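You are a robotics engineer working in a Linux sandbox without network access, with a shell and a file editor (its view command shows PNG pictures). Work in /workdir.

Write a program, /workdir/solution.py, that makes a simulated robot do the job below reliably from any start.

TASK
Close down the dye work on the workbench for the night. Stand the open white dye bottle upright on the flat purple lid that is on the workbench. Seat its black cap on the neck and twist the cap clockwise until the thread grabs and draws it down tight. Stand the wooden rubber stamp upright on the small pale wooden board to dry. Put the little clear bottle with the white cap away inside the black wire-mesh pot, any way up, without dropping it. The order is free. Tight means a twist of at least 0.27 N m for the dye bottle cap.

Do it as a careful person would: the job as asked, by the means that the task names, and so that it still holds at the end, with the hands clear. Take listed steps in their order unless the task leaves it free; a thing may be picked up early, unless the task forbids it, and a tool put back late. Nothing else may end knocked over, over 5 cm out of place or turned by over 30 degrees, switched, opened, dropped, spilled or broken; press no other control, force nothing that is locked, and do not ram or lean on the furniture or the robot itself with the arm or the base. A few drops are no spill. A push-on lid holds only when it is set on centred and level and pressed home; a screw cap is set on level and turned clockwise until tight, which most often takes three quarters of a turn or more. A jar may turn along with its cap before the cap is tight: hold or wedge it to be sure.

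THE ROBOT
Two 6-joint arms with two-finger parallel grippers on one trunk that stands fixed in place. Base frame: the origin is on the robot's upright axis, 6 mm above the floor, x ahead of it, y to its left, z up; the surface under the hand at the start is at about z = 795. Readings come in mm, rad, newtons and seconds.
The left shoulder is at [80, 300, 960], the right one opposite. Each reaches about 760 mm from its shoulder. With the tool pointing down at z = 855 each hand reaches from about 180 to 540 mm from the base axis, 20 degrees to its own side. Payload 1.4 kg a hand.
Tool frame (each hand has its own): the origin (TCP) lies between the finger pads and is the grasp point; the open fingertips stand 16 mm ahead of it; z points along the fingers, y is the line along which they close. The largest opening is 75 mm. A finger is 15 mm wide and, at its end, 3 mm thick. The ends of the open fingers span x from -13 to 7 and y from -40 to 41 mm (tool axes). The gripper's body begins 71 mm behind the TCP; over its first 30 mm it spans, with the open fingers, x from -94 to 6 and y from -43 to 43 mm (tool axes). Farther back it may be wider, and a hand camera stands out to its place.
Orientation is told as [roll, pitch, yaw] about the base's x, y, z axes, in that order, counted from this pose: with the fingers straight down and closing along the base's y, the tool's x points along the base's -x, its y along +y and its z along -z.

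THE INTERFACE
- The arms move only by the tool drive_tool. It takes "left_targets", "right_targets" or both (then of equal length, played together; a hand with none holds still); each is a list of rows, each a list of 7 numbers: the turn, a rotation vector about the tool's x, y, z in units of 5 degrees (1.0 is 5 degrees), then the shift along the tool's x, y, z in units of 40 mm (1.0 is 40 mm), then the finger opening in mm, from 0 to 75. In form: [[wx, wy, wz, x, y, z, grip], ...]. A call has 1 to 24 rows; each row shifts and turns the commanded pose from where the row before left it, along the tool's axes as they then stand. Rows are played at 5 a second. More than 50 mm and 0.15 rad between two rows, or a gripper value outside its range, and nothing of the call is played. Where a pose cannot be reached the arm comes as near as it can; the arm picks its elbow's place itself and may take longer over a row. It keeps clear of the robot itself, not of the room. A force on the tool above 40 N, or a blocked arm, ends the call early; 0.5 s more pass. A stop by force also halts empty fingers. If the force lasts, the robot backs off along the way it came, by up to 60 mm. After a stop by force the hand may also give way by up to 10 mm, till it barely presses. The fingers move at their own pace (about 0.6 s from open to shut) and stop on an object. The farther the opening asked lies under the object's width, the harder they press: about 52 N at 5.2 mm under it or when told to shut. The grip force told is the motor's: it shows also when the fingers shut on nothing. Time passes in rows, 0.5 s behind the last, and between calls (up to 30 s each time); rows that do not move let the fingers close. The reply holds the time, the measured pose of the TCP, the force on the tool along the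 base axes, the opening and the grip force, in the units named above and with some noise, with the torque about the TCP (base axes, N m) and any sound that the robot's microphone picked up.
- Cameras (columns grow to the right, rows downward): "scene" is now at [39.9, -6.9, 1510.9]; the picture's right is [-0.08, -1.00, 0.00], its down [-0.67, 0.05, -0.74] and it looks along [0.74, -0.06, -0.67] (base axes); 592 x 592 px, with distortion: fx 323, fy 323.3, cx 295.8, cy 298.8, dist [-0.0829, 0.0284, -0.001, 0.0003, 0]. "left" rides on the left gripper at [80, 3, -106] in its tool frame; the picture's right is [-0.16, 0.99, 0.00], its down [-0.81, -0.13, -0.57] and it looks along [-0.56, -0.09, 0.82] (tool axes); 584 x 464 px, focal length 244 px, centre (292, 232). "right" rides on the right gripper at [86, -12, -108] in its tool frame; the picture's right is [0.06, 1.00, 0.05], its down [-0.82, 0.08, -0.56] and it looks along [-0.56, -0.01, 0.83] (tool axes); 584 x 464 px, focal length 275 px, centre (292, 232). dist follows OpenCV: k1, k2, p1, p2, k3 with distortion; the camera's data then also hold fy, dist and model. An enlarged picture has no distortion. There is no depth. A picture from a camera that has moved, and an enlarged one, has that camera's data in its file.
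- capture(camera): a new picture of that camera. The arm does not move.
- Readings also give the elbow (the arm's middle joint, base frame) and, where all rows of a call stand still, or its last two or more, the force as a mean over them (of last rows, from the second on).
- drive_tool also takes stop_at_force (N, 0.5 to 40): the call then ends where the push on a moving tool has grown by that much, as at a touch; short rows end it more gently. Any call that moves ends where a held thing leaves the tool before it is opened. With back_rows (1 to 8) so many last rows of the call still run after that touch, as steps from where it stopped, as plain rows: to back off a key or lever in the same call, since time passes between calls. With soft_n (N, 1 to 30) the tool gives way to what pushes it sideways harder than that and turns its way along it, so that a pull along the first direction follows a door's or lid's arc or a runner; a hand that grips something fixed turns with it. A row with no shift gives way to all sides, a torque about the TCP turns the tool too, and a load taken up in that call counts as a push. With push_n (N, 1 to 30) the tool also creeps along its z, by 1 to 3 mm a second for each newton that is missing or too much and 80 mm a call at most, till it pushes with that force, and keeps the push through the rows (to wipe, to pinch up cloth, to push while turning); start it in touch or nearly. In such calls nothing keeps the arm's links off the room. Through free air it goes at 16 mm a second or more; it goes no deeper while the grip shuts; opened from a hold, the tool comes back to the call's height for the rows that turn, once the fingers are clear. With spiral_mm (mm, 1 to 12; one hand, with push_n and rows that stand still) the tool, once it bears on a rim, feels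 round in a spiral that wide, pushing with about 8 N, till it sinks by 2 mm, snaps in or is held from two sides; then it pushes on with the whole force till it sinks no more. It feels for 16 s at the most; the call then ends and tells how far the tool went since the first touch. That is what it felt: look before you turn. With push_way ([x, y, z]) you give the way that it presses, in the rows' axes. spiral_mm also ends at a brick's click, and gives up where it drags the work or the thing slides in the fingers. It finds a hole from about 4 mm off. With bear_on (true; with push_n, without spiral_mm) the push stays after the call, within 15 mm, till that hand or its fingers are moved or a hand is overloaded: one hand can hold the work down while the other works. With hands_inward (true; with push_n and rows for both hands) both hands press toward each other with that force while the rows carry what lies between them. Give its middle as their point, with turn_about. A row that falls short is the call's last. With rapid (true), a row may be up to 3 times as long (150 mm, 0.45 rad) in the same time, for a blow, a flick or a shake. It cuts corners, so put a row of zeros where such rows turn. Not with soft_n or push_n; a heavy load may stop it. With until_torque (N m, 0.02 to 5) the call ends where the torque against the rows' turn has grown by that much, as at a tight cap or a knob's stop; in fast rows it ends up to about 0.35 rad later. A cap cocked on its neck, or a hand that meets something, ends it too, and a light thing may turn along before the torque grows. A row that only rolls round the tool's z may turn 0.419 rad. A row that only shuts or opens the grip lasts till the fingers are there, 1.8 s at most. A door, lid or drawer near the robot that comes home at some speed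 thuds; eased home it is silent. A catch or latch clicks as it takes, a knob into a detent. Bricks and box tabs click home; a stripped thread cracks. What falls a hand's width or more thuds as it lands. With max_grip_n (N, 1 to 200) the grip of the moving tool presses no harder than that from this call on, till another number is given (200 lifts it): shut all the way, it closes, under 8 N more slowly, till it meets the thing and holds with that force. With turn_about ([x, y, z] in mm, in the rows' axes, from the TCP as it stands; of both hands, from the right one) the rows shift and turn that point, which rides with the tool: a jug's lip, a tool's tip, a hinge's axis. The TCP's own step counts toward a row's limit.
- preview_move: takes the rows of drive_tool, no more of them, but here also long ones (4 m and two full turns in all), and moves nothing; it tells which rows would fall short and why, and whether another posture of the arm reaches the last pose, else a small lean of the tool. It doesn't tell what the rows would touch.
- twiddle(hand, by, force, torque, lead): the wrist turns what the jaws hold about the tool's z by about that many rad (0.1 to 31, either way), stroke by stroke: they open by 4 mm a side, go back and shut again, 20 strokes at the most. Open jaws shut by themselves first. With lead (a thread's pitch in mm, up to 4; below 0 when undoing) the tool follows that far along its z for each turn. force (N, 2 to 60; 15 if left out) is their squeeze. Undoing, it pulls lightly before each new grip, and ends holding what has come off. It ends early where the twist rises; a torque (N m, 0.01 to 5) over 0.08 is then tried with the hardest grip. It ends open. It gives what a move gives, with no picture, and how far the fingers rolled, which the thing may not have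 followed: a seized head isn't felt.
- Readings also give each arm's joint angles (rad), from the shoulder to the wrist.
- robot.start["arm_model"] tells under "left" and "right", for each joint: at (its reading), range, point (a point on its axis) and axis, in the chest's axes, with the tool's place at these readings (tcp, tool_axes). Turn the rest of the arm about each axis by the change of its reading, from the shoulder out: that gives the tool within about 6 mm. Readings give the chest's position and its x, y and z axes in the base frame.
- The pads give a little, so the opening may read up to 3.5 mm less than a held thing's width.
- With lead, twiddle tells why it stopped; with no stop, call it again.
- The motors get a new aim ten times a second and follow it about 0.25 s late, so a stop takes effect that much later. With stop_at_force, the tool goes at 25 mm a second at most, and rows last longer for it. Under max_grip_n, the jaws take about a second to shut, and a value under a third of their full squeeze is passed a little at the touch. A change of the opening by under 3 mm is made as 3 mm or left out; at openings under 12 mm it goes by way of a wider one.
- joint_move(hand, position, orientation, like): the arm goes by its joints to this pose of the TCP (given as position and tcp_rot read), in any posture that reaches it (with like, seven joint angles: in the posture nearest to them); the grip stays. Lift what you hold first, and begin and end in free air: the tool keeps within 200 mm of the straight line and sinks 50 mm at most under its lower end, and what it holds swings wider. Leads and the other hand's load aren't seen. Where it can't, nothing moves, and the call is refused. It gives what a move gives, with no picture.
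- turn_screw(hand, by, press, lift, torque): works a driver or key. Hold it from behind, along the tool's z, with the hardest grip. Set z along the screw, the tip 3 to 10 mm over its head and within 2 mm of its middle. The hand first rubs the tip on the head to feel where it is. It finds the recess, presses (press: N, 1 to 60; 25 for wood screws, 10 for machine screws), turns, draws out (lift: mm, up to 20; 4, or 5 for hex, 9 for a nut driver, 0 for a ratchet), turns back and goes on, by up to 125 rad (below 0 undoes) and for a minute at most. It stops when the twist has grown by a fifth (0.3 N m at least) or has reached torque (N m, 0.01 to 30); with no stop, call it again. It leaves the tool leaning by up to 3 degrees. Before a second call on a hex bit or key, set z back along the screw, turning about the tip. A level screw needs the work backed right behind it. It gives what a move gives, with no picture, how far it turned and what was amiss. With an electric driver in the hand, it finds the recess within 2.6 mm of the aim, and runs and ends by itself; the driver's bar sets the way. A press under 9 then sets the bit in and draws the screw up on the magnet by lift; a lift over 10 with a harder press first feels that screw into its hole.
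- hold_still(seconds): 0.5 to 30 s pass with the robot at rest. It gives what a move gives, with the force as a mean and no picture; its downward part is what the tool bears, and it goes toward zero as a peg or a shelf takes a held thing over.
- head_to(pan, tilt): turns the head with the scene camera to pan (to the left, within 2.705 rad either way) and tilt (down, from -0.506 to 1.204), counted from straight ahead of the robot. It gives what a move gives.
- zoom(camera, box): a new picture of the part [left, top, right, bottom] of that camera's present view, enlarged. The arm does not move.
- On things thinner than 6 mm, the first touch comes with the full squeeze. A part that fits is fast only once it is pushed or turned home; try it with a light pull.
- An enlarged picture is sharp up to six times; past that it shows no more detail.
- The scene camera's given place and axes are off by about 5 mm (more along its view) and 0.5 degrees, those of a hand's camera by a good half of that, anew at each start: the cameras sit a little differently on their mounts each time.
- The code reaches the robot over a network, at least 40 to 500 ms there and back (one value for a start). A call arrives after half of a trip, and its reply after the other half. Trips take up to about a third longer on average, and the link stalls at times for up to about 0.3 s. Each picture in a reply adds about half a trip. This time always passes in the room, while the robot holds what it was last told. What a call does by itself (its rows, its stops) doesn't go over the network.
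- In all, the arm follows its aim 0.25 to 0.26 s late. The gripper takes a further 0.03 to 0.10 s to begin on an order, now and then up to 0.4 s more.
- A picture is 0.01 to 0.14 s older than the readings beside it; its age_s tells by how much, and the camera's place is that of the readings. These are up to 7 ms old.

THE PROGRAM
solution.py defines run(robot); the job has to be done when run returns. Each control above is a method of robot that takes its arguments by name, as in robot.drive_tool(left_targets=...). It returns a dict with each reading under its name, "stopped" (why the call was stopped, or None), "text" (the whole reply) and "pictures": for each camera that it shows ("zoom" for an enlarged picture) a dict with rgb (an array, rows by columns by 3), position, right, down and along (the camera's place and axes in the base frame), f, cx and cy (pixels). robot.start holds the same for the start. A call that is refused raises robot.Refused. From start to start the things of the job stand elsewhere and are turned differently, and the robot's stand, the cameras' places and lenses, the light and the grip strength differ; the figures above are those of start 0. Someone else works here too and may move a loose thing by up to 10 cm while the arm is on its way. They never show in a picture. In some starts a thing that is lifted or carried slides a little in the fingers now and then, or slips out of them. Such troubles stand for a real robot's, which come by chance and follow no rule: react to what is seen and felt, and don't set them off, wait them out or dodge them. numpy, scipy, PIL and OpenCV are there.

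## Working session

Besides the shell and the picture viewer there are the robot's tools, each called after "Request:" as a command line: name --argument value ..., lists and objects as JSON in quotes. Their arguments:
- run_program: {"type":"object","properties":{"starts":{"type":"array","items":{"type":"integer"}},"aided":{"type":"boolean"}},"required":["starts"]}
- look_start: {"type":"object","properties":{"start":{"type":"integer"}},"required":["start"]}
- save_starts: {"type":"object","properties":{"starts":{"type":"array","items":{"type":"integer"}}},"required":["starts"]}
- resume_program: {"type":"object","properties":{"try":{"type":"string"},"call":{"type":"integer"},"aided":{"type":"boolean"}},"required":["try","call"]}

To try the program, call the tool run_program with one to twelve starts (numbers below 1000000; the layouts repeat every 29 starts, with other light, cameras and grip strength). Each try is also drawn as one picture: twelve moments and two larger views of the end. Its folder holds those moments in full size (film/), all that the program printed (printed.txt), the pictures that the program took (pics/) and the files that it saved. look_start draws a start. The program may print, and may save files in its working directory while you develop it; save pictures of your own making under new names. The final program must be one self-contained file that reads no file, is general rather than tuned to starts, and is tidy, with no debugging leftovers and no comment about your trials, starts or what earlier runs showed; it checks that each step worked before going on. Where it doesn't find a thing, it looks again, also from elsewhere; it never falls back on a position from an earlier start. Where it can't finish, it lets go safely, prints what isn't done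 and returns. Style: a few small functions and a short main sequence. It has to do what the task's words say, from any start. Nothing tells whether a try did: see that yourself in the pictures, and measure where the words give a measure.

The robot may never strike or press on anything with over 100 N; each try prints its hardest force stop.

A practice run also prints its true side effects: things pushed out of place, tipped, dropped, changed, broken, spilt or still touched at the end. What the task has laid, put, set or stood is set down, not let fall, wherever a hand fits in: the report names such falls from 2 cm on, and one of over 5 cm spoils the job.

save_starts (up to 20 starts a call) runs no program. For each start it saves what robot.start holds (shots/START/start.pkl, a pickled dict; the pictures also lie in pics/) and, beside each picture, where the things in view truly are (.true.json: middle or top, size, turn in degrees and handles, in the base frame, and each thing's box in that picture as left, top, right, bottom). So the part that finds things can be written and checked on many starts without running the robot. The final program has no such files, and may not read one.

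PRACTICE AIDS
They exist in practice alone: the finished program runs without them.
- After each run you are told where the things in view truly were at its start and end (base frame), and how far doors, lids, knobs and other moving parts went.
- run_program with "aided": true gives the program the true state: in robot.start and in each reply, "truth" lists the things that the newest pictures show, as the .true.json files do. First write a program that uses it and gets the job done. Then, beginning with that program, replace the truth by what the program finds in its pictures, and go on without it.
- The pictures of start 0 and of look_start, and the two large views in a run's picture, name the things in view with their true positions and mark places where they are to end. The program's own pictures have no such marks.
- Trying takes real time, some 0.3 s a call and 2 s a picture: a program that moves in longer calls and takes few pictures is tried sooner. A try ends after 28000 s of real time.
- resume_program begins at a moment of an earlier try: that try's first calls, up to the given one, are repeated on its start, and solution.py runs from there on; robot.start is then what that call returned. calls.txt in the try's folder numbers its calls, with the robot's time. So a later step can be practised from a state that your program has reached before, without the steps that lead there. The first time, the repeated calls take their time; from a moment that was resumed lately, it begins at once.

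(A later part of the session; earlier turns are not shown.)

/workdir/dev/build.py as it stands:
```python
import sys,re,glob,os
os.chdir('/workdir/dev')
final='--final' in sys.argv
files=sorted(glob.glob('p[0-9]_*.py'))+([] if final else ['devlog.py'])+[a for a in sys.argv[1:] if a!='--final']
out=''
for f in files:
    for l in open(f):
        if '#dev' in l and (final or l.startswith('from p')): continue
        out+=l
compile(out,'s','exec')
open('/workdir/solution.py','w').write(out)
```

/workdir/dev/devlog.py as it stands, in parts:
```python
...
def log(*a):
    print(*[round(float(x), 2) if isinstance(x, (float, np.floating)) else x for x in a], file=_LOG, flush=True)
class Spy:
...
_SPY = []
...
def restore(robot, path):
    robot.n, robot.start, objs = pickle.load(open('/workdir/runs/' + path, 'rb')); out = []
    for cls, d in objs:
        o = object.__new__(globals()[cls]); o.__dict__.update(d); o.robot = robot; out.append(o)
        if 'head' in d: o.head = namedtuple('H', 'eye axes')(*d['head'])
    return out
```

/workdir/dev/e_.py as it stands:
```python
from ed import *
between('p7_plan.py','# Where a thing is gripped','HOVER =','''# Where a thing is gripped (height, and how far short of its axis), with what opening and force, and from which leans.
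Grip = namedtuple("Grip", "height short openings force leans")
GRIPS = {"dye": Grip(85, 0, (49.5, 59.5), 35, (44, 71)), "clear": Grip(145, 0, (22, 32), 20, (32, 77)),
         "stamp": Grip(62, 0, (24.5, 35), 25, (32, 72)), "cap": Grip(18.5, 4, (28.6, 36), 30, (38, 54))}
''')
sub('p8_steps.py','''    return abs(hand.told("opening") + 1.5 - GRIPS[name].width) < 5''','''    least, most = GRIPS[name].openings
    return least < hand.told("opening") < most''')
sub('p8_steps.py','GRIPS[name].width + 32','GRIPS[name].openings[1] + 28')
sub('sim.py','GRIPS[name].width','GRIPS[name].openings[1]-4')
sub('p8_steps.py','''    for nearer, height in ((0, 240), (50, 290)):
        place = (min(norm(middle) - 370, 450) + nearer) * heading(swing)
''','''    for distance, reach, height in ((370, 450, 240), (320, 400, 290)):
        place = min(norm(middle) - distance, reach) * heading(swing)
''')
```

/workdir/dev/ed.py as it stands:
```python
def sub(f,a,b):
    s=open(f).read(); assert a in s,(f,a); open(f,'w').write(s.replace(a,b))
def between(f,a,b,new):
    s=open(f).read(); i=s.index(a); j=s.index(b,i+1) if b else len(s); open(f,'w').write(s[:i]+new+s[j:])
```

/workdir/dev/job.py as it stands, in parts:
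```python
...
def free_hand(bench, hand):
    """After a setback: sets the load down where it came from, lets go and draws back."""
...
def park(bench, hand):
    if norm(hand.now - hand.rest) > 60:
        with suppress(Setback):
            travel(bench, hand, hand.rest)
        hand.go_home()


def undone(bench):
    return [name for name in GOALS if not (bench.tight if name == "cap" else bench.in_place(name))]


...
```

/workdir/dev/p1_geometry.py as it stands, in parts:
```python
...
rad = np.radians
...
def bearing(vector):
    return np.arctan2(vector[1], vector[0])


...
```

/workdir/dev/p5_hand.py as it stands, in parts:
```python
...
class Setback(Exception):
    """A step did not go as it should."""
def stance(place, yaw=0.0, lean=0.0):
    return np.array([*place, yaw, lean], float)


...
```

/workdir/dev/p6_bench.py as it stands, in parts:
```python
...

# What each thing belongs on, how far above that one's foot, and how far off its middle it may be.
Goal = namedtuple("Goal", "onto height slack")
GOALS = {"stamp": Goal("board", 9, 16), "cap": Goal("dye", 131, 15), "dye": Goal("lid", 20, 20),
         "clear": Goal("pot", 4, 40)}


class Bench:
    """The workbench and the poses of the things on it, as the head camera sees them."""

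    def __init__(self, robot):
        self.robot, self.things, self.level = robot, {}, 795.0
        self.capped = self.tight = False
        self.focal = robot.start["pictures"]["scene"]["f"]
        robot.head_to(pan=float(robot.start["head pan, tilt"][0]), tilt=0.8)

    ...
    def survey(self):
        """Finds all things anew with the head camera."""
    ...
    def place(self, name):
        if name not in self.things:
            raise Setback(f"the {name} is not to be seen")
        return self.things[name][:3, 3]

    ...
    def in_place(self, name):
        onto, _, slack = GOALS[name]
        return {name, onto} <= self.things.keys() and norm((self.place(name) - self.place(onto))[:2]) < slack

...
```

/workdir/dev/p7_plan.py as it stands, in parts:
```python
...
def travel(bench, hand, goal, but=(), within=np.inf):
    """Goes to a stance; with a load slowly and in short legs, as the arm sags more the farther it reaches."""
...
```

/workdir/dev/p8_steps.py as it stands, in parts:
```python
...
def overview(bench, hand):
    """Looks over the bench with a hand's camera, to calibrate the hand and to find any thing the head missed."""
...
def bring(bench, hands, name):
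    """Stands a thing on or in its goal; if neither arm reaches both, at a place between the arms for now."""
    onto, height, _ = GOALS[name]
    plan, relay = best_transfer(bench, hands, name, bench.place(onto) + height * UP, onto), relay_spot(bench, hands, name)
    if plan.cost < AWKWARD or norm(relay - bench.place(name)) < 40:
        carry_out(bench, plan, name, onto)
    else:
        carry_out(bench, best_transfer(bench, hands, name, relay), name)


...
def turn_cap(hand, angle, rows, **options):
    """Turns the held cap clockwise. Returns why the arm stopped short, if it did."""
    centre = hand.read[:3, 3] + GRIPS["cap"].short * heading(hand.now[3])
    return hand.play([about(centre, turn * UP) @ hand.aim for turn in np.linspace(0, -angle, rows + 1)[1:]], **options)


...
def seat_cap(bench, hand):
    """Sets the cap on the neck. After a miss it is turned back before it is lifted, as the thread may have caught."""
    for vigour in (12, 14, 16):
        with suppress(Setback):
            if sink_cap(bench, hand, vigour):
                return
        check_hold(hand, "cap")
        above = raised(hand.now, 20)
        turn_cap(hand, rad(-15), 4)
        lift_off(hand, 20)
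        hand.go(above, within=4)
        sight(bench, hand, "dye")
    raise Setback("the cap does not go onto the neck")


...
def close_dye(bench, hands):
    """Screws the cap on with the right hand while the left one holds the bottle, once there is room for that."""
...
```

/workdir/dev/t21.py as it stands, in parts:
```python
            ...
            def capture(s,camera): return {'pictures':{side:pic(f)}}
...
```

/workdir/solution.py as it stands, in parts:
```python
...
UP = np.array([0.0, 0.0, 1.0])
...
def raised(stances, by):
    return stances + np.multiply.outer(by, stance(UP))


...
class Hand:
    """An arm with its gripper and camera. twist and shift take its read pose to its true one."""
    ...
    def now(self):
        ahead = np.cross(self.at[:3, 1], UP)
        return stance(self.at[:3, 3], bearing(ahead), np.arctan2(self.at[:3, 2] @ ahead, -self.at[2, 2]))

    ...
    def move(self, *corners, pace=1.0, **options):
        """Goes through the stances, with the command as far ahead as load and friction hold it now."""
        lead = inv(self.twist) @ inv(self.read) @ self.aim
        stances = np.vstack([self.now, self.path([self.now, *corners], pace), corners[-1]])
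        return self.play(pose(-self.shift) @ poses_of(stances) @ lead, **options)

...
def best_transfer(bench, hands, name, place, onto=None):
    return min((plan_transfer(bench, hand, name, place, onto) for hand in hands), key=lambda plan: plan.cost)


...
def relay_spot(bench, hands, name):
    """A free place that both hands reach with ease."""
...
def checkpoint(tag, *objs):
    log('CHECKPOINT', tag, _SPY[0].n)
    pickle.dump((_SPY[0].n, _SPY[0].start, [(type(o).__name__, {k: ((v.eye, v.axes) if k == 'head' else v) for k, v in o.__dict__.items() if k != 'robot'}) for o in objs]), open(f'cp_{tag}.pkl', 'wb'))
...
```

```bash
cd /workdir/dev; export OMP_NUM_THREADS=1 OPENBLAS_NUM_THREADS=1; (python3 sim.py stamp,cap,dye,clear $(seq 0 14) > /tmp/a.txt &  python3 sim.py stamp,cap,dye,clear $(seq 15 28) > /tmp/b.txt; wait); cat /tmp/a.txt /tmp/b.txt | sed 's/ h[0-9]*//g'
```

```text
0 st g57 r20 d88 | ca g52 r48 d42 | ca g20 r15 d42 | dy g87 r48 d42 | cl g44 r22 d62 | cl g23 r48 d4
1 st g31 r14 d85 | ca g21 r52 d42 | ca g20 r15 d42 | dy g33 r23 d42 | cl g42 r51 d39 | cl g42 r52 d36
2 st g74 r30 d98 | ca g44 r49 d56 | ca g26 r14 d36 | dy g62 r30 d56 | cl g38 r35 d39 | cl g47 r49 d56
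3 st g46 r28 d129 | ca g25 r14 d56 | ca g34 r12 d56 | dy g50 r22 d47 | cl g38 r25 d60 | cl g58 r54 d55
4 st g62 r32 d80 | ca g35 r25 d39 | ca g35 r11 d42 | dy g40 r30 d42 | cl g41 r29 d35 | cl g42 r52 d34
5 st g39 r36 d65 | ca g36 r52 d56 | ca g38 r12 d56 | dy g76 r50 d56 | cl g34 r53 d48 | cl g37 r31 d52
6 st g87 r51 d98 | ca g75 r49 d42 | ca g21 r12 d42 | dy g106 r49 d42 | cl g24 r19 d147
7 st g38 r27 d117 | ca g31 r16 d42 | ca g46 r15 d31 | dy g36 r24 d42 | cl g25 r31 d21 | cl g43 r29 d43
8 st g41 r24 d160 | ca g28 r11 d42 | ca g28 r16 d29 | dy g84 r25 d42 | cl g29 r22 d26 | cl g50 r19 d58
9 st g35 r34 d59 | ca g34 r26 d56 | ca g5 r9 d56 | dy g66 r36 d56 | cl g30 r50 d35 | cl g47 r54 d45
10 st g48 r16 d63 | ca g12 r46 d56 | ca g27 r13 d51 | dy g56 r48 d56 | cl g49 r28 d45 | cl g45 r48 d36
11 st g33 r17 d46 | ca g42 r48 d42 | ca g12 r16 d42 | dy g64 r48 d42 | cl g38 r54 d57 | cl g28 r48 d-0
12 st g36 r50 d78 | ca g34 r21 d42 | ca g36 r17 d38 | dy g42 r28 d42 | cl g39 r52 d50 | cl g61 r26 d55
13 st g36 r54 d44 | ca g35 r54 d42 | ca g33 r17 d42 | dy g48 r54 d42 | cl g22 r33 d89
14 st g23 r12 d76 | ca g34 r51 d42 | ca g39 r19 d42 | dy g54 r51 d42 | cl g26 r51 d112
15 st g32 r27 d180 | ca g41 r52 d42 | ca g46 r8 d42 | dy g80 r24 d42 | cl g24 r48 d9 | cl g41 r22 d58
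16 st g82 r26 d51 | ca g4 r36 d34 | ca g21 r21 d56 | ca g28 r11 d35 | dy g58 r53 d56 | cl g35 r27 d38 | cl g50 r53 d35
17 st g37 r18 d70 | ca g21 r24 d42 | ca g21 r16 d42 | ca g22 r19 d39 | dy g49 r56 d42 | cl g35 r26 d42 | cl g25 r26 d20
18 st g62 r54 d52 | ca g34 r52 d42 | ca g33 r15 d42 | dy g68 r36 d42 | cl g30 r29 d35 | cl g40 r32 d56
19 st g46 r53 d140 | ca g33 r53 d38 | ca g37 r2 d42 | dy g34 r53 d42 | cl g34 r33 d35
20 st g53 r46 d96 | ca g56 r48 d42 | ca g43 r17 d42 | dy g79 r48 d42 | cl g25 r29 d28 | cl g49 r48 d62
21 st g56 r39 d35 | ca g45 r52 d42 | ca g26 r23 d33 | dy g41 r52 d42 | cl g47 r55 d59 | cl g23 r52 d7
22 st g50 r35 d69 | ca g21 r50 d20 | ca g21 r17 d21 | dy g24 r42 d31 | cl g12 r50 d123
23 st g85 r24 d71 | ca g15 r49 d42 | ca g12 r22 d42 | dy g59 r49 d42 | cl g37 r26 d56 | cl g22 r25 d25
24 st g39 r13 d124 | ca g23 r19 d63 | ca g43 r37 d42 | ca g12 r20 d34 | dy g108 r50 d42 | cl g44 r32 d62 | cl g20 r24 d-10
25 st g18 r6 d47 | ca g30 r49 d42 | ca g12 r23 d42 | dy g109 r49 d42 | cl g16 r17 d42
26 st g51 r41 d66 | ca g76 r54 d42 | ca g19 r12 d32 | dy g82 r54 d42 | cl g22 r22 d36 | cl g41 r21 d61
27 st g45 r18 d37 | ca g33 r15 d42 | ca g23 r14 d44 | dy g50 r33 d56 | cl g38 r21 d58 | cl g41 r51 d40
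28 st g44 r20 d27 | ca g45 r51 d56 | ca g23 r17 d56 | dy g83 r51 d56 | cl g60 r50 d63 | cl g37 r26 d35
```

```bash
cd /workdir/dev; rm e_.py; python3 -c "
from ed import *
sub('p8_steps.py','''        travel(bench, hand, stance(hand.base + place + above, bearing(middle - place), rad(35)))
''','''        with suppress(Setback):
            travel(bench, hand, stance(hand.base + place + above, bearing(middle - place), rad(35)))
''')
"; cat exp8.py | head -20; grep CHECKPOINT ../runs/035_start225/log.txt | head -5; grep -n "zoom" ../runs/035_start225/calls.txt | sed -n '15,24p' | cut -c1-100; grep -B3 "CHECKPOINT over" ../runs/035_start225/log.txt | cut -c1-60
```

```text
def rub(hand, radius):
    shares = np.arange(1, 24) / 24
    asides = radius * (1 + shares[:, None]) / 2 * heading(6 * np.pi * shares)
    hand.play([pose(aside) @ hand.aim for aside in asides] + [hand.aim])

def run(robot):
    robot = Spy(robot)
    import glob
    for p in glob.glob('/workdir/runs/028_*/cp_over.pkl'):
        n, st, objs = pickle.load(open(p, 'rb'))
        if norm(objs[2][1]['read'][:3, 3] - robot._r.start['right_position']) < 1.5: break
    log(p)
    bench, left, hand = restore(robot, p[14:])
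    for k, err in enumerate([(0,0),(2,0),(0,2),(-2,0),(0,-2)]):
        log('TRIAL', err)
        for _ in range(2):
            offset = cap_offset(bench, hand)
            hand.go(raised(hand.now - stance(offset - [*err, 0]), 5), within=2)
        centred = raised(hand.now, -5)
CHECKPOINT stamp1 6
CHECKPOINT cap1 50
CHECKPOINT cap2 91
CHECKPOINT cap3 124
CHECKPOINT over 157
126:126 261.8 s zoom
129:129 265.6 s zoom
158:158 320.1 s zoom
162:162 325.2 s zoom
169:169 338.8 s zoom
203:203 401.5 s zoom
204:204 402.0 s zoom
205:205 402.5 s zoom
252:252 490.7 s zoom
253:253 491.2 s zoom
  #156 t318.0 l n3 [ 579.2 -201.9  871.9] [ 138.5  -84.4 -17
   miss [-0.4  1.1 -0. ] [-0.   0.1 -0. ] lead [-1.5  0.4 -8
  #157 t319.8 l n4 [ 578.9 -202.2  871.5] [139.6 -84.7 179.2
CHECKPOINT over 157
```

```bash
cd /workdir/dev; cat > exp9.py <<'E'

_offset = cap_offset
def cap_offset(bench, hand):
    offset = _offset(bench, hand)
    if offset[2] < -6: raise Setback("forced")
    return offset
_sight = sight
def sight(bench, hand, name, spans=27):
    with suppress(Setback): _sight(bench, hand, name, spans)
    T = _SPY[0].truth
    log('BACKED', {n: (T[n]['centre'], T[n].get('yaw'), T[n].get('tilt')) for n in ('cap', 'dye')})

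def run(robot):
    robot = Spy(robot)
    bench, left, hand = restore(robot, '035_start225/cp_over.pkl')
    with suppress(Setback): seat_cap(bench, hand)
E
python3 build.py exp9.py
```

```text
(no output)
```

Request:
resume_program --try "035_start225" --call 157 --aided true

```text
start 225: the program ran to its end; ended at 483 s after 110 calls; force stops 0; side effects: dye bottle is still touched; dye bottle/cap is still touched; picture: runs/036_start225/film.png
truly, at the start (base frame, mm): small bottle middle [549.0, -290.0, 881.0], turned -131.0 degrees; pen pot middle [82.0, -777.0, 856.0], turned 119.0 degrees; roller box lid middle [363.0, -529.0, 817.0], turned 57.0 degrees; rubber stamp middle [385.0, -352.0, 846.0], turned -148.0 degrees; test board middle [484.0, -392.0, 811.0], turned -171.0 degrees; bottle cap middle [549.0, -290.0, 952.0], turned -131.0 degrees; 19 mm leather strap middle [456.0, -573.0, 808.0], its own corners [[346.0, -643.0, 808.0], [127.0, -865.0, 808.0], [809.0, -310.0, 808.0], [537.0, -488.0, 808.0]], 100% lying open; 19 mm leather strap middle [487.0, -587.0, 808.0], its own corners [[356.0, -673.0, 808.0], [157.0, -879.0, 808.0], [840.0, -324.0, 808.0], [828.0, -309.0, 808.0]], 100% lying open; roller box middle [656.0, 527.0, 823.0], turned -52.0 degrees; roller box flap middle [647.0, 550.0, 837.0], turned to -0.0 degrees (shut 0.0, open 115.0); 19 mm leather strap middle [518.0, -601.0, 808.0], its own corners [[366.0, -703.0, 808.0], [187.0, -892.0, 808.0], [869.0, -336.0, 808.0], [857.0, -322.0, 808.0]], 100% lying open; 19 mm leather strap middle [638.0, 601.0, 708.0], its own corners [[538.0, 727.0, 495.0], [523.0, 715.0, 495.0], [731.0, 481.0, 492.0], [746.0, 494.0, 492.0]], 45% lying open
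truly, at the end (base frame, mm): small bottle middle [549.0, -290.0, 881.0], turned -131.0 degrees; pen pot middle [82.0, -777.0, 856.0], turned 119.0 degrees; dye bottle middle [600.0, -200.0, 879.0], turned 114.0 degrees; roller box lid middle [363.0, -529.0, 817.0], turned 57.0 degrees; rubber stamp middle [484.0, -393.0, 855.0], turned -103.0 degrees; test board middle [484.0, -392.0, 811.0], turned -171.0 degrees; dye bottle cap middle [613.0, -207.0, 965.0], turned 70.0 degrees; bottle cap middle [549.0, -290.0, 952.0], turned -131.0 degrees; batch card middle [843.0, -431.0, 807.0], its own corners [[869.0, -362.0, 807.0], [770.0, -442.0, 807.0], [818.0, -501.0, 807.0], [917.0, -421.0, 807.0]], 100% lying open; 19 mm leather strap middle [456.0, -573.0, 808.0], its own corners [[346.0, -643.0, 808.0], [127.0, -865.0, 808.0], [809.0, -310.0, 808.0], [537.0, -488.0, 808.0]], 100% lying open; peg tray middle [978.0, -328.0, 820.0], turned -51.0 degrees; 19 mm leather strap middle [487.0, -587.0, 808.0], its own corners [[356.0, -673.0, 808.0], [157.0, -879.0, 808.0], [840.0, -324.0, 808.0], [828.0, -309.0, 808.0]], 100% lying open; 19 mm leather strap middle [518.0, -601.0, 808.0], its own corners [[366.0, -703.0, 808.0], [187.0, -892.0, 808.0], [869.0, -336.0, 808.0], [857.0, -322.0, 808.0]], 100% lying open
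truly, parts that move: roller box flap turns from 0 (shut) to 115 (open) degrees: -0 at the start, -0 to -0 on the way, -0 at the end; peg jaw turns from 0 (shut) to 27 (open) degrees: -0 at the start, -0 to -0 on the way, -0 at the end; peg jaw turns from 0 (shut) to 27 (open) degrees: -0 at the start, -0 to -0 on the way, -0 at the end; peg jaw turns from 0 (shut) to 27 (open) degrees: -0 at the start, -0 to -0 on the way, -0 at the end; peg jaw turns from 0 (shut) to 27 (open) degrees: -0 at the start, -0 to -0 on the way, -0 at the end
```

```bash
cd /workdir/dev; grep -E "OFFSET|BACKED|sight|zoom right" ../runs/036_start225/log.txt | sed -E 's/  */ /g; s/(clear|pot|lid|stamp|board)\[[^t]*t\S+ ?//g' | cut -c1-150 | head -50;  awk '/OFFSET.* -1[0-9]\./&&!d{f=1;d=1} f{print} /BACKED/{f=0}' ../runs/036_start225/log.txt | sed 's/  */ /g; s/\[ /[/g' | cut -c1-150 | head -12
```

```text
 #158 zoom right dye[596, -202, 878] y109.0 t2 cap[582, -194, 974] y59.0 t2
OFFSET 0.89 0.62 [-12.4 8.3 18.4] true [-14. 8. 17.5] yaw 64.77 corr [11. -9.8 -5. ]
 #162 zoom right cap[597, -204, 959] y59.0 t2
OFFSET 0.62 0.37 [-2.3 -5.6 4.2] true [ 1. -2. 2.5] yaw 64.89 corr [0.8 6.2 0.1]
 #166 zoom right dye[596, -203, 878] y109.0 t2 cap[601, -202, 962] y59.0 t2
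OFFSET 0.82 0.53 [5.3 2.3 4.8] true [5. 1. 5.5] yaw 65.06 corr [-3.7 -2.8 2.3]
 #171 zoom right dye[596, -202, 878] y109.0 t2 cap[593, -202, 963] y59.0 t2
OFFSET 0.79 0.49 [-1.5 3.4 6. ] true [-3. 0. 6.5] yaw 65.1 corr [ 0.7 -4.1 -0.2]
 #184 zoom right dye[594, -205, 878] y110.0 t2 cap[593, -207, 948] y60.0 t2
OFFSET 0.58 0.38 [ -9.1 -12.9 -17. ] true [-1. -2. -8.5] yaw 64.77 corr [ 6.2 13.4 7.2]
sight dye 0.52 [-7.9 -8.5 -6.7] shift [2.8 8.1 0.5]
BACKED {'cap': ([594.0, -210.0, 968.0], 60.0, 3), 'dye': ([595.0, -205.0, 879.0], 113.0, 2)}
 #197 zoom right
OFFSET 0.74 0.54 [-0.2 -2.8 9.4] true [-1. -5. 10.5] yaw 65.02 corr [ 0.9 -3.4 0.2]
 #200 zoom right cap[592, -206, 964] y59.0 t3
OFFSET 0.76 0.48 [-1.6 3.7 5.5] true [-3. -1. 6.5] yaw 64.7 corr [ 0.2 -2.6 -0.7]
 #215 zoom right dye[594, -206, 879] y113.0 t3 cap[591, -209, 948] y60.0 t3
OFFSET 0.48 0.36 [ 1.5 -0.6 -16.7] true [-3. -3. -9.5] yaw 64.61 corr [-4. -0.5 5.9]
sight dye 0.53 [ 6.8 9.9 -5.8] shift [-1.2 4.8 0.9]
BACKED {'cap': ([595.0, -207.0, 964.0], 48.0, 1), 'dye': ([599.0, -201.0, 879.0], 114.0, 2)}
 #225 zoom right
OFFSET 0.68 0.52 [-5. -6.7 6.1] true [-4. -6. 6.5] yaw 64.68 corr [ 0.9 -2.7 -0. ]
 #229 zoom right dye[599, -201, 879] y114.0 t3 cap[602, -200, 965] y48.0 t1
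OFFSET 0.71 0.58 [3.2 2.3 6.5] true [3. 1. 7.5] yaw 64.62 corr [-1.5 -0.2 0.6]
 #240 zoom right dye[600, -199, 878] y114.0 t2 cap[600, -199, 959] y59.0 t7
OFFSET 0.65 0.39 [ -2.2 -19.8 4.2] true [0. 0. 2.5] yaw 64.51 corr [12.7 18. -5.4]
 #246 zoom right dye[600, -199, 879] y114.0 t2 cap[602, -175, 962] y59.0 t8
OFFSET 0.72 0.47 [ 0.5 29. 5.5] true [ 2. 24. 4.5] yaw 64.46 corr [ -8.9 -24.3 2.1]
 #251 zoom right cap[603, -207, 960] y59.0 t8
OFFSET 0.74 0.4 [ -3. -17.9 4.8] true [ 3. -8. 2.5] yaw 64.51 corr [ 4.2 16.2 -0. ]
 #261 zoom right dye[600, -200, 879] y114.0 t2 cap[607, -191, 960] y59.0 t8
OFFSET 0.68 0.48 [2.8 9.7 2.5] true [7. 9. 2.5] yaw 64.5 corr [-4.3 -9.1 1.8]
OFFSET 0.58 0.38 [-9.1 -12.9 -17. ] true [-1. -2. -8.5] yaw 64.77 corr [6.2 13.4 7.2]
 #185 t362.2 r n4 [581.4 -208. 962.8] [9.6 -48. 64.1] F [-4.7 1.6 0.4] T [0.08, 0.0, -0.77] g 32.0 25.8 
 #186 t363.5 r n2 [583.4 -206.8 961.4] [9.7 -48.3 62. ] F [-2.9 -0.5 0. ] T [-0.03, 0.02, 0.06] g 32.0 25.8 
 #187 t365.3 r n4 [581.2 -209.3 977.6] [5.9 -47.6 64.2] F [10.5 -1.2 2.7] T [-0.12, 0.07, -0.05] g 32.0 26.2 
 miss [2.2 2.5 3.8] [-0.2 -1.2 -0.8] lead [0.1 1.3 5.1]
 #188 t366.7 r n3 [581.9 -206.3 988.1] [4.9 -49.4 65.6] F [-3.8 0.4 -1.8] T [-0.06, 0.01, -0.03] g 32.0 26.3 
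 miss [1.5 -0.5 -6.7] [-0.2 0.5 0.4] lead [1.5 0.7 -1.6]
 #189 t368.2 r n3 [583.9 -205.5 985.4] [5. -49.2 65.8] F [0. 0.2 0.9] T [0.03, 0.01, -0.03] g 32.0 26.3 
 miss [-0.5 -1.3 -4. ] [0. 0.4 0.5] lead [1. -0.6 -5.6]
 #190 t369.7 r n3 [583.8 -206.7 975.6] [6.3 -48.7 64.7] F [2.7 -0.7 0.8] T [0.03, 0.04, 0.0] g 32.0 26.0 
 miss [-0.4 -0.1 5.8] [0.5 -0. -0.4] lead [0.6 -0.7 0.2]
 #191 t371.2 r n3 [583. -206.6 974. ] [6.4 -48.6 64.3] F [-3.1 1.3 -2.8] T [0.02, -0.07, 0.02] g 32.0 25.9 
```

```bash
cd /workdir/dev; cat > e_.py <<'E'
from ed import *
sub('p8_steps.py','turn_cap(hand, rad(-15), 4)','turn_cap(hand, rad(-12), 10, until_torque=0.2)')
between('job.py','def run(robot):',None,'''def next_up(bench, tries):
    """The thing to see to now. The dye bottle goes onto the lid once it is closed; what keeps failing waits."""
    ready = [name for name in undone(bench) if tries[name] < 8 and (name != "dye" or bench.tight)]
    return min(ready, key=lambda name: tries[name] // 3, default=None)


def attempt(bench, hands, name, oriented):
    """Takes the next step for a thing and parks the hands. Returns whether it went well."""
    try:
        for hand in () if oriented else hands:
            overview(bench, hand)
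            park(bench, hand)
        if name == "cap":
            close_dye(bench, hands)
        else:
            bring(bench, hands, name)
    except Setback as setback:
        log('SETBACK', setback); [bench.robot.capture(camera=c) for c in ('left', 'right', 'scene')]  #dev
        print(f"Setback: {setback}")
        for hand in sorted(hands, key=lambda each: len(each.load)):
            free_hand(bench, hand)
            park(bench, hand)
        return False
    for hand in hands:
        park(bench, hand)
    return True


def run(robot):
    robot = Spy(robot)  #dev
    bench, hands = Bench(robot), [Hand(robot, side) for side in ("left", "right")]
    for hand in hands:
        hand.move(raised(hand.now, 90), hand.rest)
    tries, oriented = Counter(), False
    bench.survey()
    while name := next_up(bench, tries):
        tries[name] += 1
        checkpoint(f'{name}{tries[name]}', bench, *hands)  #dev
        oriented = attempt(bench, hands, name, oriented)
        bench.survey()
    for name in undone(bench):
        print(f"Not done: {GOALS[name].words}")
''')
between('p6_bench.py','# What each thing belongs on','class Bench','''# What each thing belongs on, how far above that one's foot, and how far off its middle it may be.
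Goal = namedtuple("Goal", "onto height slack words")
GOALS = {"stamp": Goal("board", 9, 16, "standing the stamp on the board"),
         "cap": Goal("dye", 131, 15, "screwing the cap tight on the dye bottle"),
         "dye": Goal("lid", 20, 20, "standing the dye bottle on the lid"),
         "clear": Goal("pot", 4, 40, "putting the clear bottle into the pot")}


''')
sub('p6_bench.py','onto, _, slack = GOALS[name]','onto, _, slack, _ = GOALS[name]')
sub('p8_steps.py','''    onto, height, _ = GOALS[name]
    plan, relay = best_transfer(bench, hands, name, bench.place(onto) + height * UP, onto), relay_spot(bench, hands, name)
''','''    onto, height = GOALS[name][:2]
    plan = best_transfer(bench, hands, name, bench.place(onto) + height * UP, onto)
    relay = relay_spot(bench, hands, name)
''')
E
python3 e_.py; rm e_.py; python3 build.py job.py; python3 -c "import ast;ast.parse(open('/workdir/solution.py').read())"; python3 --version
```

```text
Python 3.13.15
```

Request:
run_program --starts '[196,225,283,219,212,227]'

```text
start 196: the program ran to its end; ended at 573 s after 345 calls; force stops 0; side effects: none; picture: runs/037_start196/film.png
truly, at the start (base frame, mm): small bottle middle [549.0, -290.0, 881.0], turned -131.0 degrees; pen pot middle [82.0, -777.0, 856.0], turned 119.0 degrees; roller box lid middle [363.0, -529.0, 817.0], turned 57.0 degrees; rubber stamp middle [385.0, -352.0, 846.0], turned -148.0 degrees; test board middle [484.0, -392.0, 811.0], turned -171.0 degrees; bottle cap middle [549.0, -290.0, 952.0], turned -131.0 degrees; 19 mm leather strap middle [456.0, -573.0, 808.0], its own corners [[346.0, -643.0, 808.0], [127.0, -865.0, 808.0], [809.0, -310.0, 808.0], [537.0, -488.0, 808.0]], 100% lying open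; dye roller middle [671.0, 509.0, 828.0], turned to -0.0 degrees (shut 0.0, open 360.0); roller box middle [656.0, 527.0, 823.0], turned -52.0 degrees; 19 mm leather strap middle [487.0, -587.0, 808.0], its own corners [[356.0, -673.0, 808.0], [157.0, -879.0, 808.0], [840.0, -324.0, 808.0], [828.0, -309.0, 808.0]], 100% lying open; roller box flap middle [647.0, 550.0, 837.0], turned to -0.0 degrees (shut 0.0, open 115.0); 19 mm leather strap middle [518.0, -601.0, 808.0], its own corners [[366.0, -703.0, 808.0], [187.0, -892.0, 808.0], [869.0, -336.0, 808.0], [857.0, -322.0, 808.0]], 100% lying open; 19 mm leather strap middle [638.0, 601.0, 708.0], its own corners [[538.0, 727.0, 495.0], [523.0, 715.0, 495.0], [731.0, 481.0, 492.0], [746.0, 494.0, 492.0]], 45% lying open; sandpaper piece middle [720.0, 603.0, 812.0], its own corners [[677.0, 625.0, 807.0], [709.0, 557.0, 807.0], [762.0, 581.0, 807.0], [730.0, 649.0, 807.0]], 100% lying open
truly, at the end (base frame, mm): small bottle middle [84.0, -776.0, 885.0], turned 140.0 degrees; pen pot middle [82.0, -777.0, 856.0], turned 119.0 degrees; dye bottle middle [356.0, -542.0, 897.0], turned 146.0 degrees; roller box lid middle [363.0, -528.0, 817.0], turned 57.0 degrees; rubber stamp middle [483.0, -393.0, 855.0], turned -104.0 degrees; test board middle [484.0, -392.0, 811.0], turned -171.0 degrees
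truly, parts that move: dye roller turns from 0 (shut) to 360 (open) degrees: -0 at the start, -0 to -0 on the way, -0 at the end; roller box flap turns from 0 (shut) to 115 (open) degrees: -0 at the start, -0 to -0 on the way, -0 at the end; peg jaw turns from 0 (shut) to 27 (open) degrees: -0 at the start, -0 to -0 on the way, -0 at the end; peg jaw turns from 0 (shut) to 27 (open) degrees: -0 at the start, -0 to -0 on the way, -0 at the end; peg jaw turns from 0 (shut) to 27 (open) degrees: -0 at the start, -0 to -0 on the way, -0 at the end; desk fan vanes turns from 0 (shut) to 180 (open) degrees: 0 at the start, 0 to 0 on the way, 0 at the end; desk fan speed dial turns from 0 (shut) to 120 (open) degrees: 0 at the start, 0 to 0 on the way, 0 at the end

start 225: the program ran to its end; ended at 1325 s after 732 calls; force stops 0; side effects: none; picture: runs/037_start225/film.png
truly, at the start (base frame, mm): small bottle middle [549.0, -290.0, 881.0], turned -131.0 degrees; pen pot middle [82.0, -777.0, 856.0], turned 119.0 degrees; roller box lid middle [363.0, -529.0, 817.0], turned 57.0 degrees; rubber stamp middle [385.0, -352.0, 846.0], turned -148.0 degrees; test board middle [484.0, -392.0, 811.0], turned -171.0 degrees; bottle cap middle [549.0, -290.0, 952.0], turned -131.0 degrees; 19 mm leather strap middle [456.0, -573.0, 808.0], its own corners [[346.0, -643.0, 808.0], [127.0, -865.0, 808.0], [809.0, -310.0, 808.0], [537.0, -488.0, 808.0]], 100% lying open; 19 mm leather strap middle [487.0, -587.0, 808.0], its own corners [[356.0, -673.0, 808.0], [157.0, -879.0, 808.0], [840.0, -324.0, 808.0], [828.0, -309.0, 808.0]], 100% lying open; roller box middle [656.0, 527.0, 823.0], turned -52.0 degrees; roller box flap middle [647.0,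 550.0, 837.0], turned to -0.0 degrees (shut 0.0, open 115.0); 19 mm leather strap middle [518.0, -601.0, 808.0], its own corners [[366.0, -703.0, 808.0], [187.0, -892.0, 808.0], [869.0, -336.0, 808.0], [857.0, -322.0, 808.0]], 100% lying open; 19 mm leather strap middle [638.0, 601.0, 708.0], its own corners [[538.0, 727.0, 495.0], [523.0, 715.0, 495.0], [731.0, 481.0, 492.0], [746.0, 494.0, 492.0]], 45% lying open
truly, at the end (base frame, mm): small bottle middle [87.0, -784.0, 885.0], turned 140.0 degrees; pen pot middle [82.0, -777.0, 856.0], turned 119.0 degrees; dye bottle middle [364.0, -529.0, 897.0], turned 92.0 degrees; roller box lid middle [363.0, -529.0, 817.0], turned 57.0 degrees; rubber stamp middle [487.0, -392.0, 855.0], turned -104.0 degrees; test board middle [484.0, -392.0, 811.0], turned -171.0 degrees
truly, parts that move: roller box flap turns from 0 (shut) to 115 (open) degrees: -0 at the start, -0 to -0 on the way, -0 at the end; dye roller turns from 0 (shut) to 360 (open) degrees: -0 at the start, -0 to -0 on the way, -0 at the end; peg jaw turns from 0 (shut) to 27 (open) degrees: -0 at the start, -0 to -0 on the way, -0 at the end; peg jaw turns from 0 (shut) to 27 (open) degrees: -0 at the start, -0 to -0 on the way, -0 at the end; peg jaw turns from 0 (shut) to 27 (open) degrees: -0 at the start, -0 to -0 on the way, -0 at the end; peg jaw turns from 0 (shut) to 27 (open) degrees: -0 at the start, -0 to -0 on the way, -0 at the end; desk fan vanes turns from 0 (shut) to 180 (open) degrees: 0 at the start, 0 to 0 on the way, 0 at the end; desk fan speed dial turns from 0 (shut) to 120 (open) degrees: 0 at the start, 0 to 0 on the way, 0 at the end
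Setback: the cap does not go onto the neck
Setback: the cap does not go onto the neck
Setback: the cap is not between the fingers

start 283: the program ran to its end; ended at 680 s after 410 calls; force stops 0; side effects: none; picture: runs/037_start283/film.png
truly, at the start (base frame, mm): small bottle middle [549.0, -290.0, 881.0], turned -131.0 degrees; pen pot middle [82.0, -777.0, 856.0], turned 119.0 degrees; roller box lid middle [363.0, -529.0, 817.0], turned 57.0 degrees; rubber stamp middle [385.0, -352.0, 846.0], turned -148.0 degrees; test board middle [484.0, -392.0, 811.0], turned -171.0 degrees; bottle cap middle [549.0, -290.0, 952.0], turned -131.0 degrees; 19 mm leather strap middle [456.0, -573.0, 808.0], its own corners [[346.0, -643.0, 808.0], [127.0, -865.0, 808.0], [809.0, -310.0, 808.0], [537.0, -488.0, 808.0]], 100% lying open; dye roller middle [671.0, 509.0, 828.0], turned to -0.0 degrees (shut 0.0, open 360.0); roller box middle [656.0, 527.0, 823.0], turned -52.0 degrees; 19 mm leather strap middle [487.0, -587.0, 808.0], its own corners [[356.0, -673.0, 808.0], [157.0, -879.0, 808.0], [840.0, -324.0, 808.0], [828.0, -309.0, 808.0]], 100% lying open; roller box flap middle [647.0, 550.0, 837.0], turned to -0.0 degrees (shut 0.0, open 115.0); 19 mm leather strap middle [518.0, -601.0, 808.0], its own corners [[366.0, -703.0, 808.0], [187.0, -892.0, 808.0], [869.0, -336.0, 808.0], [857.0, -322.0, 808.0]], 100% lying open; 19 mm leather strap middle [638.0, 601.0, 708.0], its own corners [[538.0, 727.0, 495.0], [523.0, 715.0, 495.0], [731.0, 481.0, 492.0], [746.0, 494.0, 492.0]], 45% lying open
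truly, at the end (base frame, mm): small bottle middle [86.0, -771.0, 885.0], turned 140.0 degrees; pen pot middle [82.0, -777.0, 856.0], turned 119.0 degrees; dye bottle middle [356.0, -543.0, 897.0], turned 118.0 degrees; roller box lid middle [363.0, -529.0, 817.0], turned 57.0 degrees; rubber stamp middle [489.0, -391.0, 855.0], turned -104.0 degrees; test board middle [484.0, -392.0, 811.0], turned -171.0 degrees
truly, parts that move: dye roller turns from 0 (shut) to 360 (open) degrees: -0 at the start, -0 to -0 on the way, -0 at the end; roller box flap turns from 0 (shut) to 115 (open) degrees: -0 at the start, -0 to -0 on the way, -0 at the end; peg jaw turns from 0 (shut) to 27 (open) degrees: -0 at the start, -0 to -0 on the way, -0 at the end; peg jaw turns from 0 (shut) to 27 (open) degrees: -0 at the start, -0 to -0 on the way, -0 at the end; peg jaw turns from 0 (shut) to 27 (open) degrees: -0 at the start, -0 to -0 on the way, -0 at the end; desk fan vanes turns from 0 (shut) to 180 (open) degrees: 0 at the start, 0 to 0 on the way, 0 at the end; spray bottle trigger turns from 0 (shut) to 20 (open) degrees: -0 at the start, -0 to -0 on the way, -0 at the end; desk fan speed dial turns from 0 (shut) to 120 (open) degrees: 0 at the start, 0 to 0 on the way, 0 at the end

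start 219: the program ran to its end; ended at 593 s after 368 calls; force stops 0; side effects: none; picture: runs/037_start219/film.png
truly, at the start (base frame, mm): small bottle middle [738.0, 210.0, 875.0], turned 113.0 degrees; pen pot middle [553.0, -314.0, 850.0], turned 13.0 degrees; dye bottle middle [673.0, -314.0, 872.0], turned 0.0 degrees; roller box lid middle [652.0, -144.0, 811.0], turned 78.0 degrees; rubber stamp middle [562.0, 71.0, 840.0], turned -114.0 degrees; test board middle [655.0, 50.0, 805.0], turned 27.0 degrees; dye bottle cap middle [575.0, -236.0, 808.0], turned 13.0 degrees; bottle cap middle [738.0, 210.0, 946.0], turned 113.0 degrees
truly, at the end (base frame, mm): small bottle middle [553.0, -315.0, 879.0], turned 55.0 degrees; pen pot middle [553.0, -314.0, 850.0], turned 13.0 degrees; dye bottle middle [656.0, -143.0, 892.0], turned -69.0 degrees; roller box lid middle [652.0, -144.0, 811.0], turned 78.0 degrees; rubber stamp middle [651.0, 49.0, 849.0], turned -77.0 degrees; test board middle [655.0, 50.0, 805.0], turned 27.0 degrees; bottle cap middle [553.0, -315.0, 950.0], turned 55.0 degrees; dye bottle cap middle [656.0, -143.0, 958.0], turned -134.0 degrees
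truly, parts that move: roller box flap turns from 0 (shut) to 115 (open) degrees: -0 at the start, -0 to -0 on the way, -0 at the end; dye roller turns from 0 (shut) to 360 (open) degrees: -0 at the start, -0 to -0 on the way, -0 at the end; peg jaw turns from 0 (shut) to 27 (open) degrees: -0 at the start, -0 to -0 on the way, -0 at the end; peg jaw turns from 0 (shut) to 27 (open) degrees: -0 at the start, -0 to -0 on the way, -0 at the end; peg jaw turns from 0 (shut) to 27 (open) degrees: -0 at the start, -0 to -0 on the way, -0 at the end

start 212: the program ran to its end; ended at 505 s after 325 calls; force stops 0; side effects: none; picture: runs/037_start212/film.png
truly, at the start (base frame, mm): small bottle middle [675.0, 311.0, 883.0], turned -102.0 degrees; pen pot middle [540.0, -257.0, 858.0], turned -128.0 degrees; dye bottle middle [718.0, -259.0, 880.0], turned 12.0 degrees; roller box lid middle [659.0, 30.0, 819.0], turned -81.0 degrees; rubber stamp middle [542.0, 248.0, 848.0], turned -43.0 degrees; test board middle [684.0, 196.0, 813.0], turned 48.0 degrees; bottle cap middle [675.0, 311.0, 954.0], turned -102.0 degrees; dye bottle cap middle [673.0, -147.0, 816.0], turned 61.0 degrees; 19 mm leather strap middle [771.0, 77.0, 810.0], its own corners [[759.0, -53.0, 810.0], [801.0, -362.0, 810.0], [778.0, 518.0, 810.0], [753.0, 194.0, 810.0]], 100% lying open
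truly, at the end (base frame, mm): small bottle middle [538.0, -257.0, 887.0], turned -167.0 degrees; pen pot middle [540.0, -257.0, 858.0], turned -128.0 degrees; dye bottle middle [661.0, 29.0, 900.0], turned 2.0 degrees; roller box lid middle [659.0, 30.0, 819.0], turned -81.0 degrees; rubber stamp middle [680.0, 197.0, 857.0], turned -40.0 degrees; test board middle [684.0, 196.0, 813.0], turned 48.0 degrees; bottle cap middle [538.0, -257.0, 958.0], turned -167.0 degrees; dye bottle cap middle [661.0, 29.0, 966.0], turned 169.0 degrees
truly, parts that move: dye roller turns from 0 (shut) to 360 (open) degrees: -0 at the start, -0 to -0 on the way, -0 at the end; roller box flap turns from 0 (shut) to 115 (open) degrees: -0 at the start, -0 to -0 on the way, -0 at the end; desk fan vanes turns from 0 (shut) to 180 (open) degrees: 0 at the start, 0 to 0 on the way, 0 at the end; peg jaw turns from 0 (shut) to 27 (open) degrees: -0 at the start, -0 to -0 on the way, -0 at the end

start 227: the program ran to its end; ended at 654 s after 419 calls; force stops 0; side effects: dye bottle/cap tipped; picture: runs/037_start227/film.png
truly, at the start (base frame, mm): small bottle middle [706.0, 211.0, 868.0], turned 55.0 degrees; pen pot middle [653.0, -382.0, 843.0], turned -104.0 degrees; dye bottle middle [710.0, -181.0, 865.0], turned -23.0 degrees; roller box lid middle [582.0, -73.0, 804.0], turned -30.0 degrees; rubber stamp middle [642.0, 139.0, 833.0], turned 17.0 degrees; test board middle [727.0, 30.0, 798.0], turned 14.0 degrees; dye bottle cap middle [586.0, -189.0, 801.0], turned -52.0 degrees; bottle cap middle [706.0, 211.0, 939.0], turned 55.0 degrees
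truly, at the end (base frame, mm): small bottle middle [656.0, -383.0, 872.0], turned -2.0 degrees; pen pot middle [653.0, -382.0, 843.0], turned -104.0 degrees; dye bottle middle [551.0, -206.0, 865.0], turned -19.0 degrees; roller box lid middle [587.0, -15.0, 804.0], turned -23.0 degrees; rubber stamp middle [729.0, 30.0, 842.0], turned -31.0 degrees; test board middle [727.0, 30.0, 798.0], turned 14.0 degrees; dye bottle cap middle [551.0, 56.0, 810.0], turned -80.0 degrees
truly, parts that move: dye roller turns from 0 (shut) to 360 (open) degrees: -0 at the start, -0 to -0 on the way, -0 at the end; roller box flap turns from 0 (shut) to 115 (open) degrees: -0 at the start, -0 to -0 on the way, -0 at the end; peg jaw turns from 0 (shut) to 27 (open) degrees: -0 at the start, -0 to -0 on the way, -0 at the end; desk fan vanes turns from 0 (shut) to 180 (open) degrees: 0 at the start, 0 to 0 on the way, 0 at the end
Setback: the cap is no longer where it was
Setback: the cap is no longer where it was
Setback: the cap is no longer where it was
Setback: the cap is no longer where it was
Setback: the cap is no longer where it was
Setback: the cap is no longer where it was
Not done: screwing the cap tight on the dye bottle
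Not done: standing the dye bottle on the lid
```

```bash
cd /workdir/dev; ./lg 037_start227 "sight|PLAN|SETBACK|cal |OFFSET|displ|lowered|spots|survey|travel" 185 | sed 's/true False//; s/ 0\. \]/]/g; s/board.*dye\[/dye[/' | head -52
```

```text
survey False lid[584.4 -67.8] dye[711.7 -174.8] clear[706. 214.3] cap[588.3 -182.4]
travel left 2.0 [343. 131. 1025.]
cal left 0.66 [-0.1 2.6 -2.7] [4.5 9.4 -15.7]
travel left 2.0 [233. 93. 965.]
travel right 2.2 [366. -177. 1025.]
cal right 0.68 [0.8 -1.8 -2.5] [-0.8 12.2 -4.1]
travel right 2.0 [233. -93. 965.]
PLAN stamp board 1.84 left [643.3 143.1 847. ] [21. 65.] [728.7 35. 856. ] [-27.6 65. ]
travel left 3.3 [567. 114. 885.]
sight stamp 0.58 [4.8 2.2 -1.4] shift [-0.3 7.2 -14.3]
sight stamp 0.69 [-3.9 -0.5 1.6] shift [3.6 7.7 -15.9]
travel left 14.75 [677. 122. 891.] [673. 60. 890.] [689. 27. 891.] [729. 35. 891.]
sight board 0.73 [0.3 -0.1 6.3] shift [3.2 7.9 -22.2]
lowered -4.33
travel left 4.02 [233. 93. 965.]
survey False lid[584.4 -67.8] dye[711.7 -174.8] clear[705.9 214.3] cap[588.4 -182.4]
spots 498.94 [542.8 -142.9 785. ] 10686487715184.82 212.7
spots 14.21 [537.4 -222.7 785. ] 10686487715185.83 212.7
PLAN cap None 2.93 right [586.4 -185.9 803.5] [60.6 41. ] [575.5 60.3 803.5] [47. 41.]
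travel right 3.82 [557. -237. 871.]
sight cap 0.88 [0.3 9.2 3.8] shift [-1.1 3. -7.9]
sight cap 0.84 [-0.4 1.1] shift [-0.7 1.9 -7.9]
sight cap 0.79 [-0.2 -1.5 0.2] shift [-0.6 3.4 -8.1]
travel right 19.44 [571. -155. 869.] [555. 35. 861.] [575. 60. 839.]
displ cap 0.14 0.73 [-18.6 -22.]
lowered 22.27
lowered 22.27
lowered 22.47
lowered 26.17
lowered 28.17
lowered 22.27
lowered 21.87
travel right 2.81 [233. -93. 965.]
survey False lid[589.3 -10.1] dye[711.7 -174.8] clear[705.9 214.3] cap[559.6 61.2]
spots 50.59 [552.7 -203.7 785. ] 10686487766725.19 212.71
PLAN dye None 0.01 right [711.7 -174.8 870. ] [10.9 56. ] [552.7 -203.7 870. ] [11.1 56. ]
travel right 4.39 [638. -189. 920.]
sight dye 0.64 [5.4 -7.3 -3.7] shift [-6. 10.8 -4.5]
sight dye 0.65 [-0.2 0.3 1. ] shift [-5.8 10.5 -5.4]
travel right 9.82 [697. -166. 916.] [650. -162. 917.] [599. -212. 917.] [553. -204. 905.]
displ dye 0.88 0.41 [4.1 -5.1]
lowered 0.26
travel right 3.01 [233. -93. 965.]
survey False lid[589.3 -10.1] dye[554.8 -203.] clear[705.9 214.3] cap[559.8 61.3]
spots 43.04 [552.7 -203.7 785. ] 45.05 58.03
PLAN cap 45.05 [559.3 57.3 803.5] [83.9 47. ]
travel right 24.37 [329. -34. 991.] [415. -19. 950.] [441. 24. 896.] [552. -8. 865.]
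sight cap 0.34 [5.2 1.1 -1. ] shift [-6.9 4.4 -4.5]
SETBACK the cap is no longer where it was
travel right 7.69 [513. -89. 1005.] [233. -93. 1005.] [233. -93. 965.]
survey False lid[589.3 -10.1] dye[554.7 -203.4] clear[705.9 214.3] cap[559.7 61.3]
travel left 2.0 [346. 136. 1025.]
```

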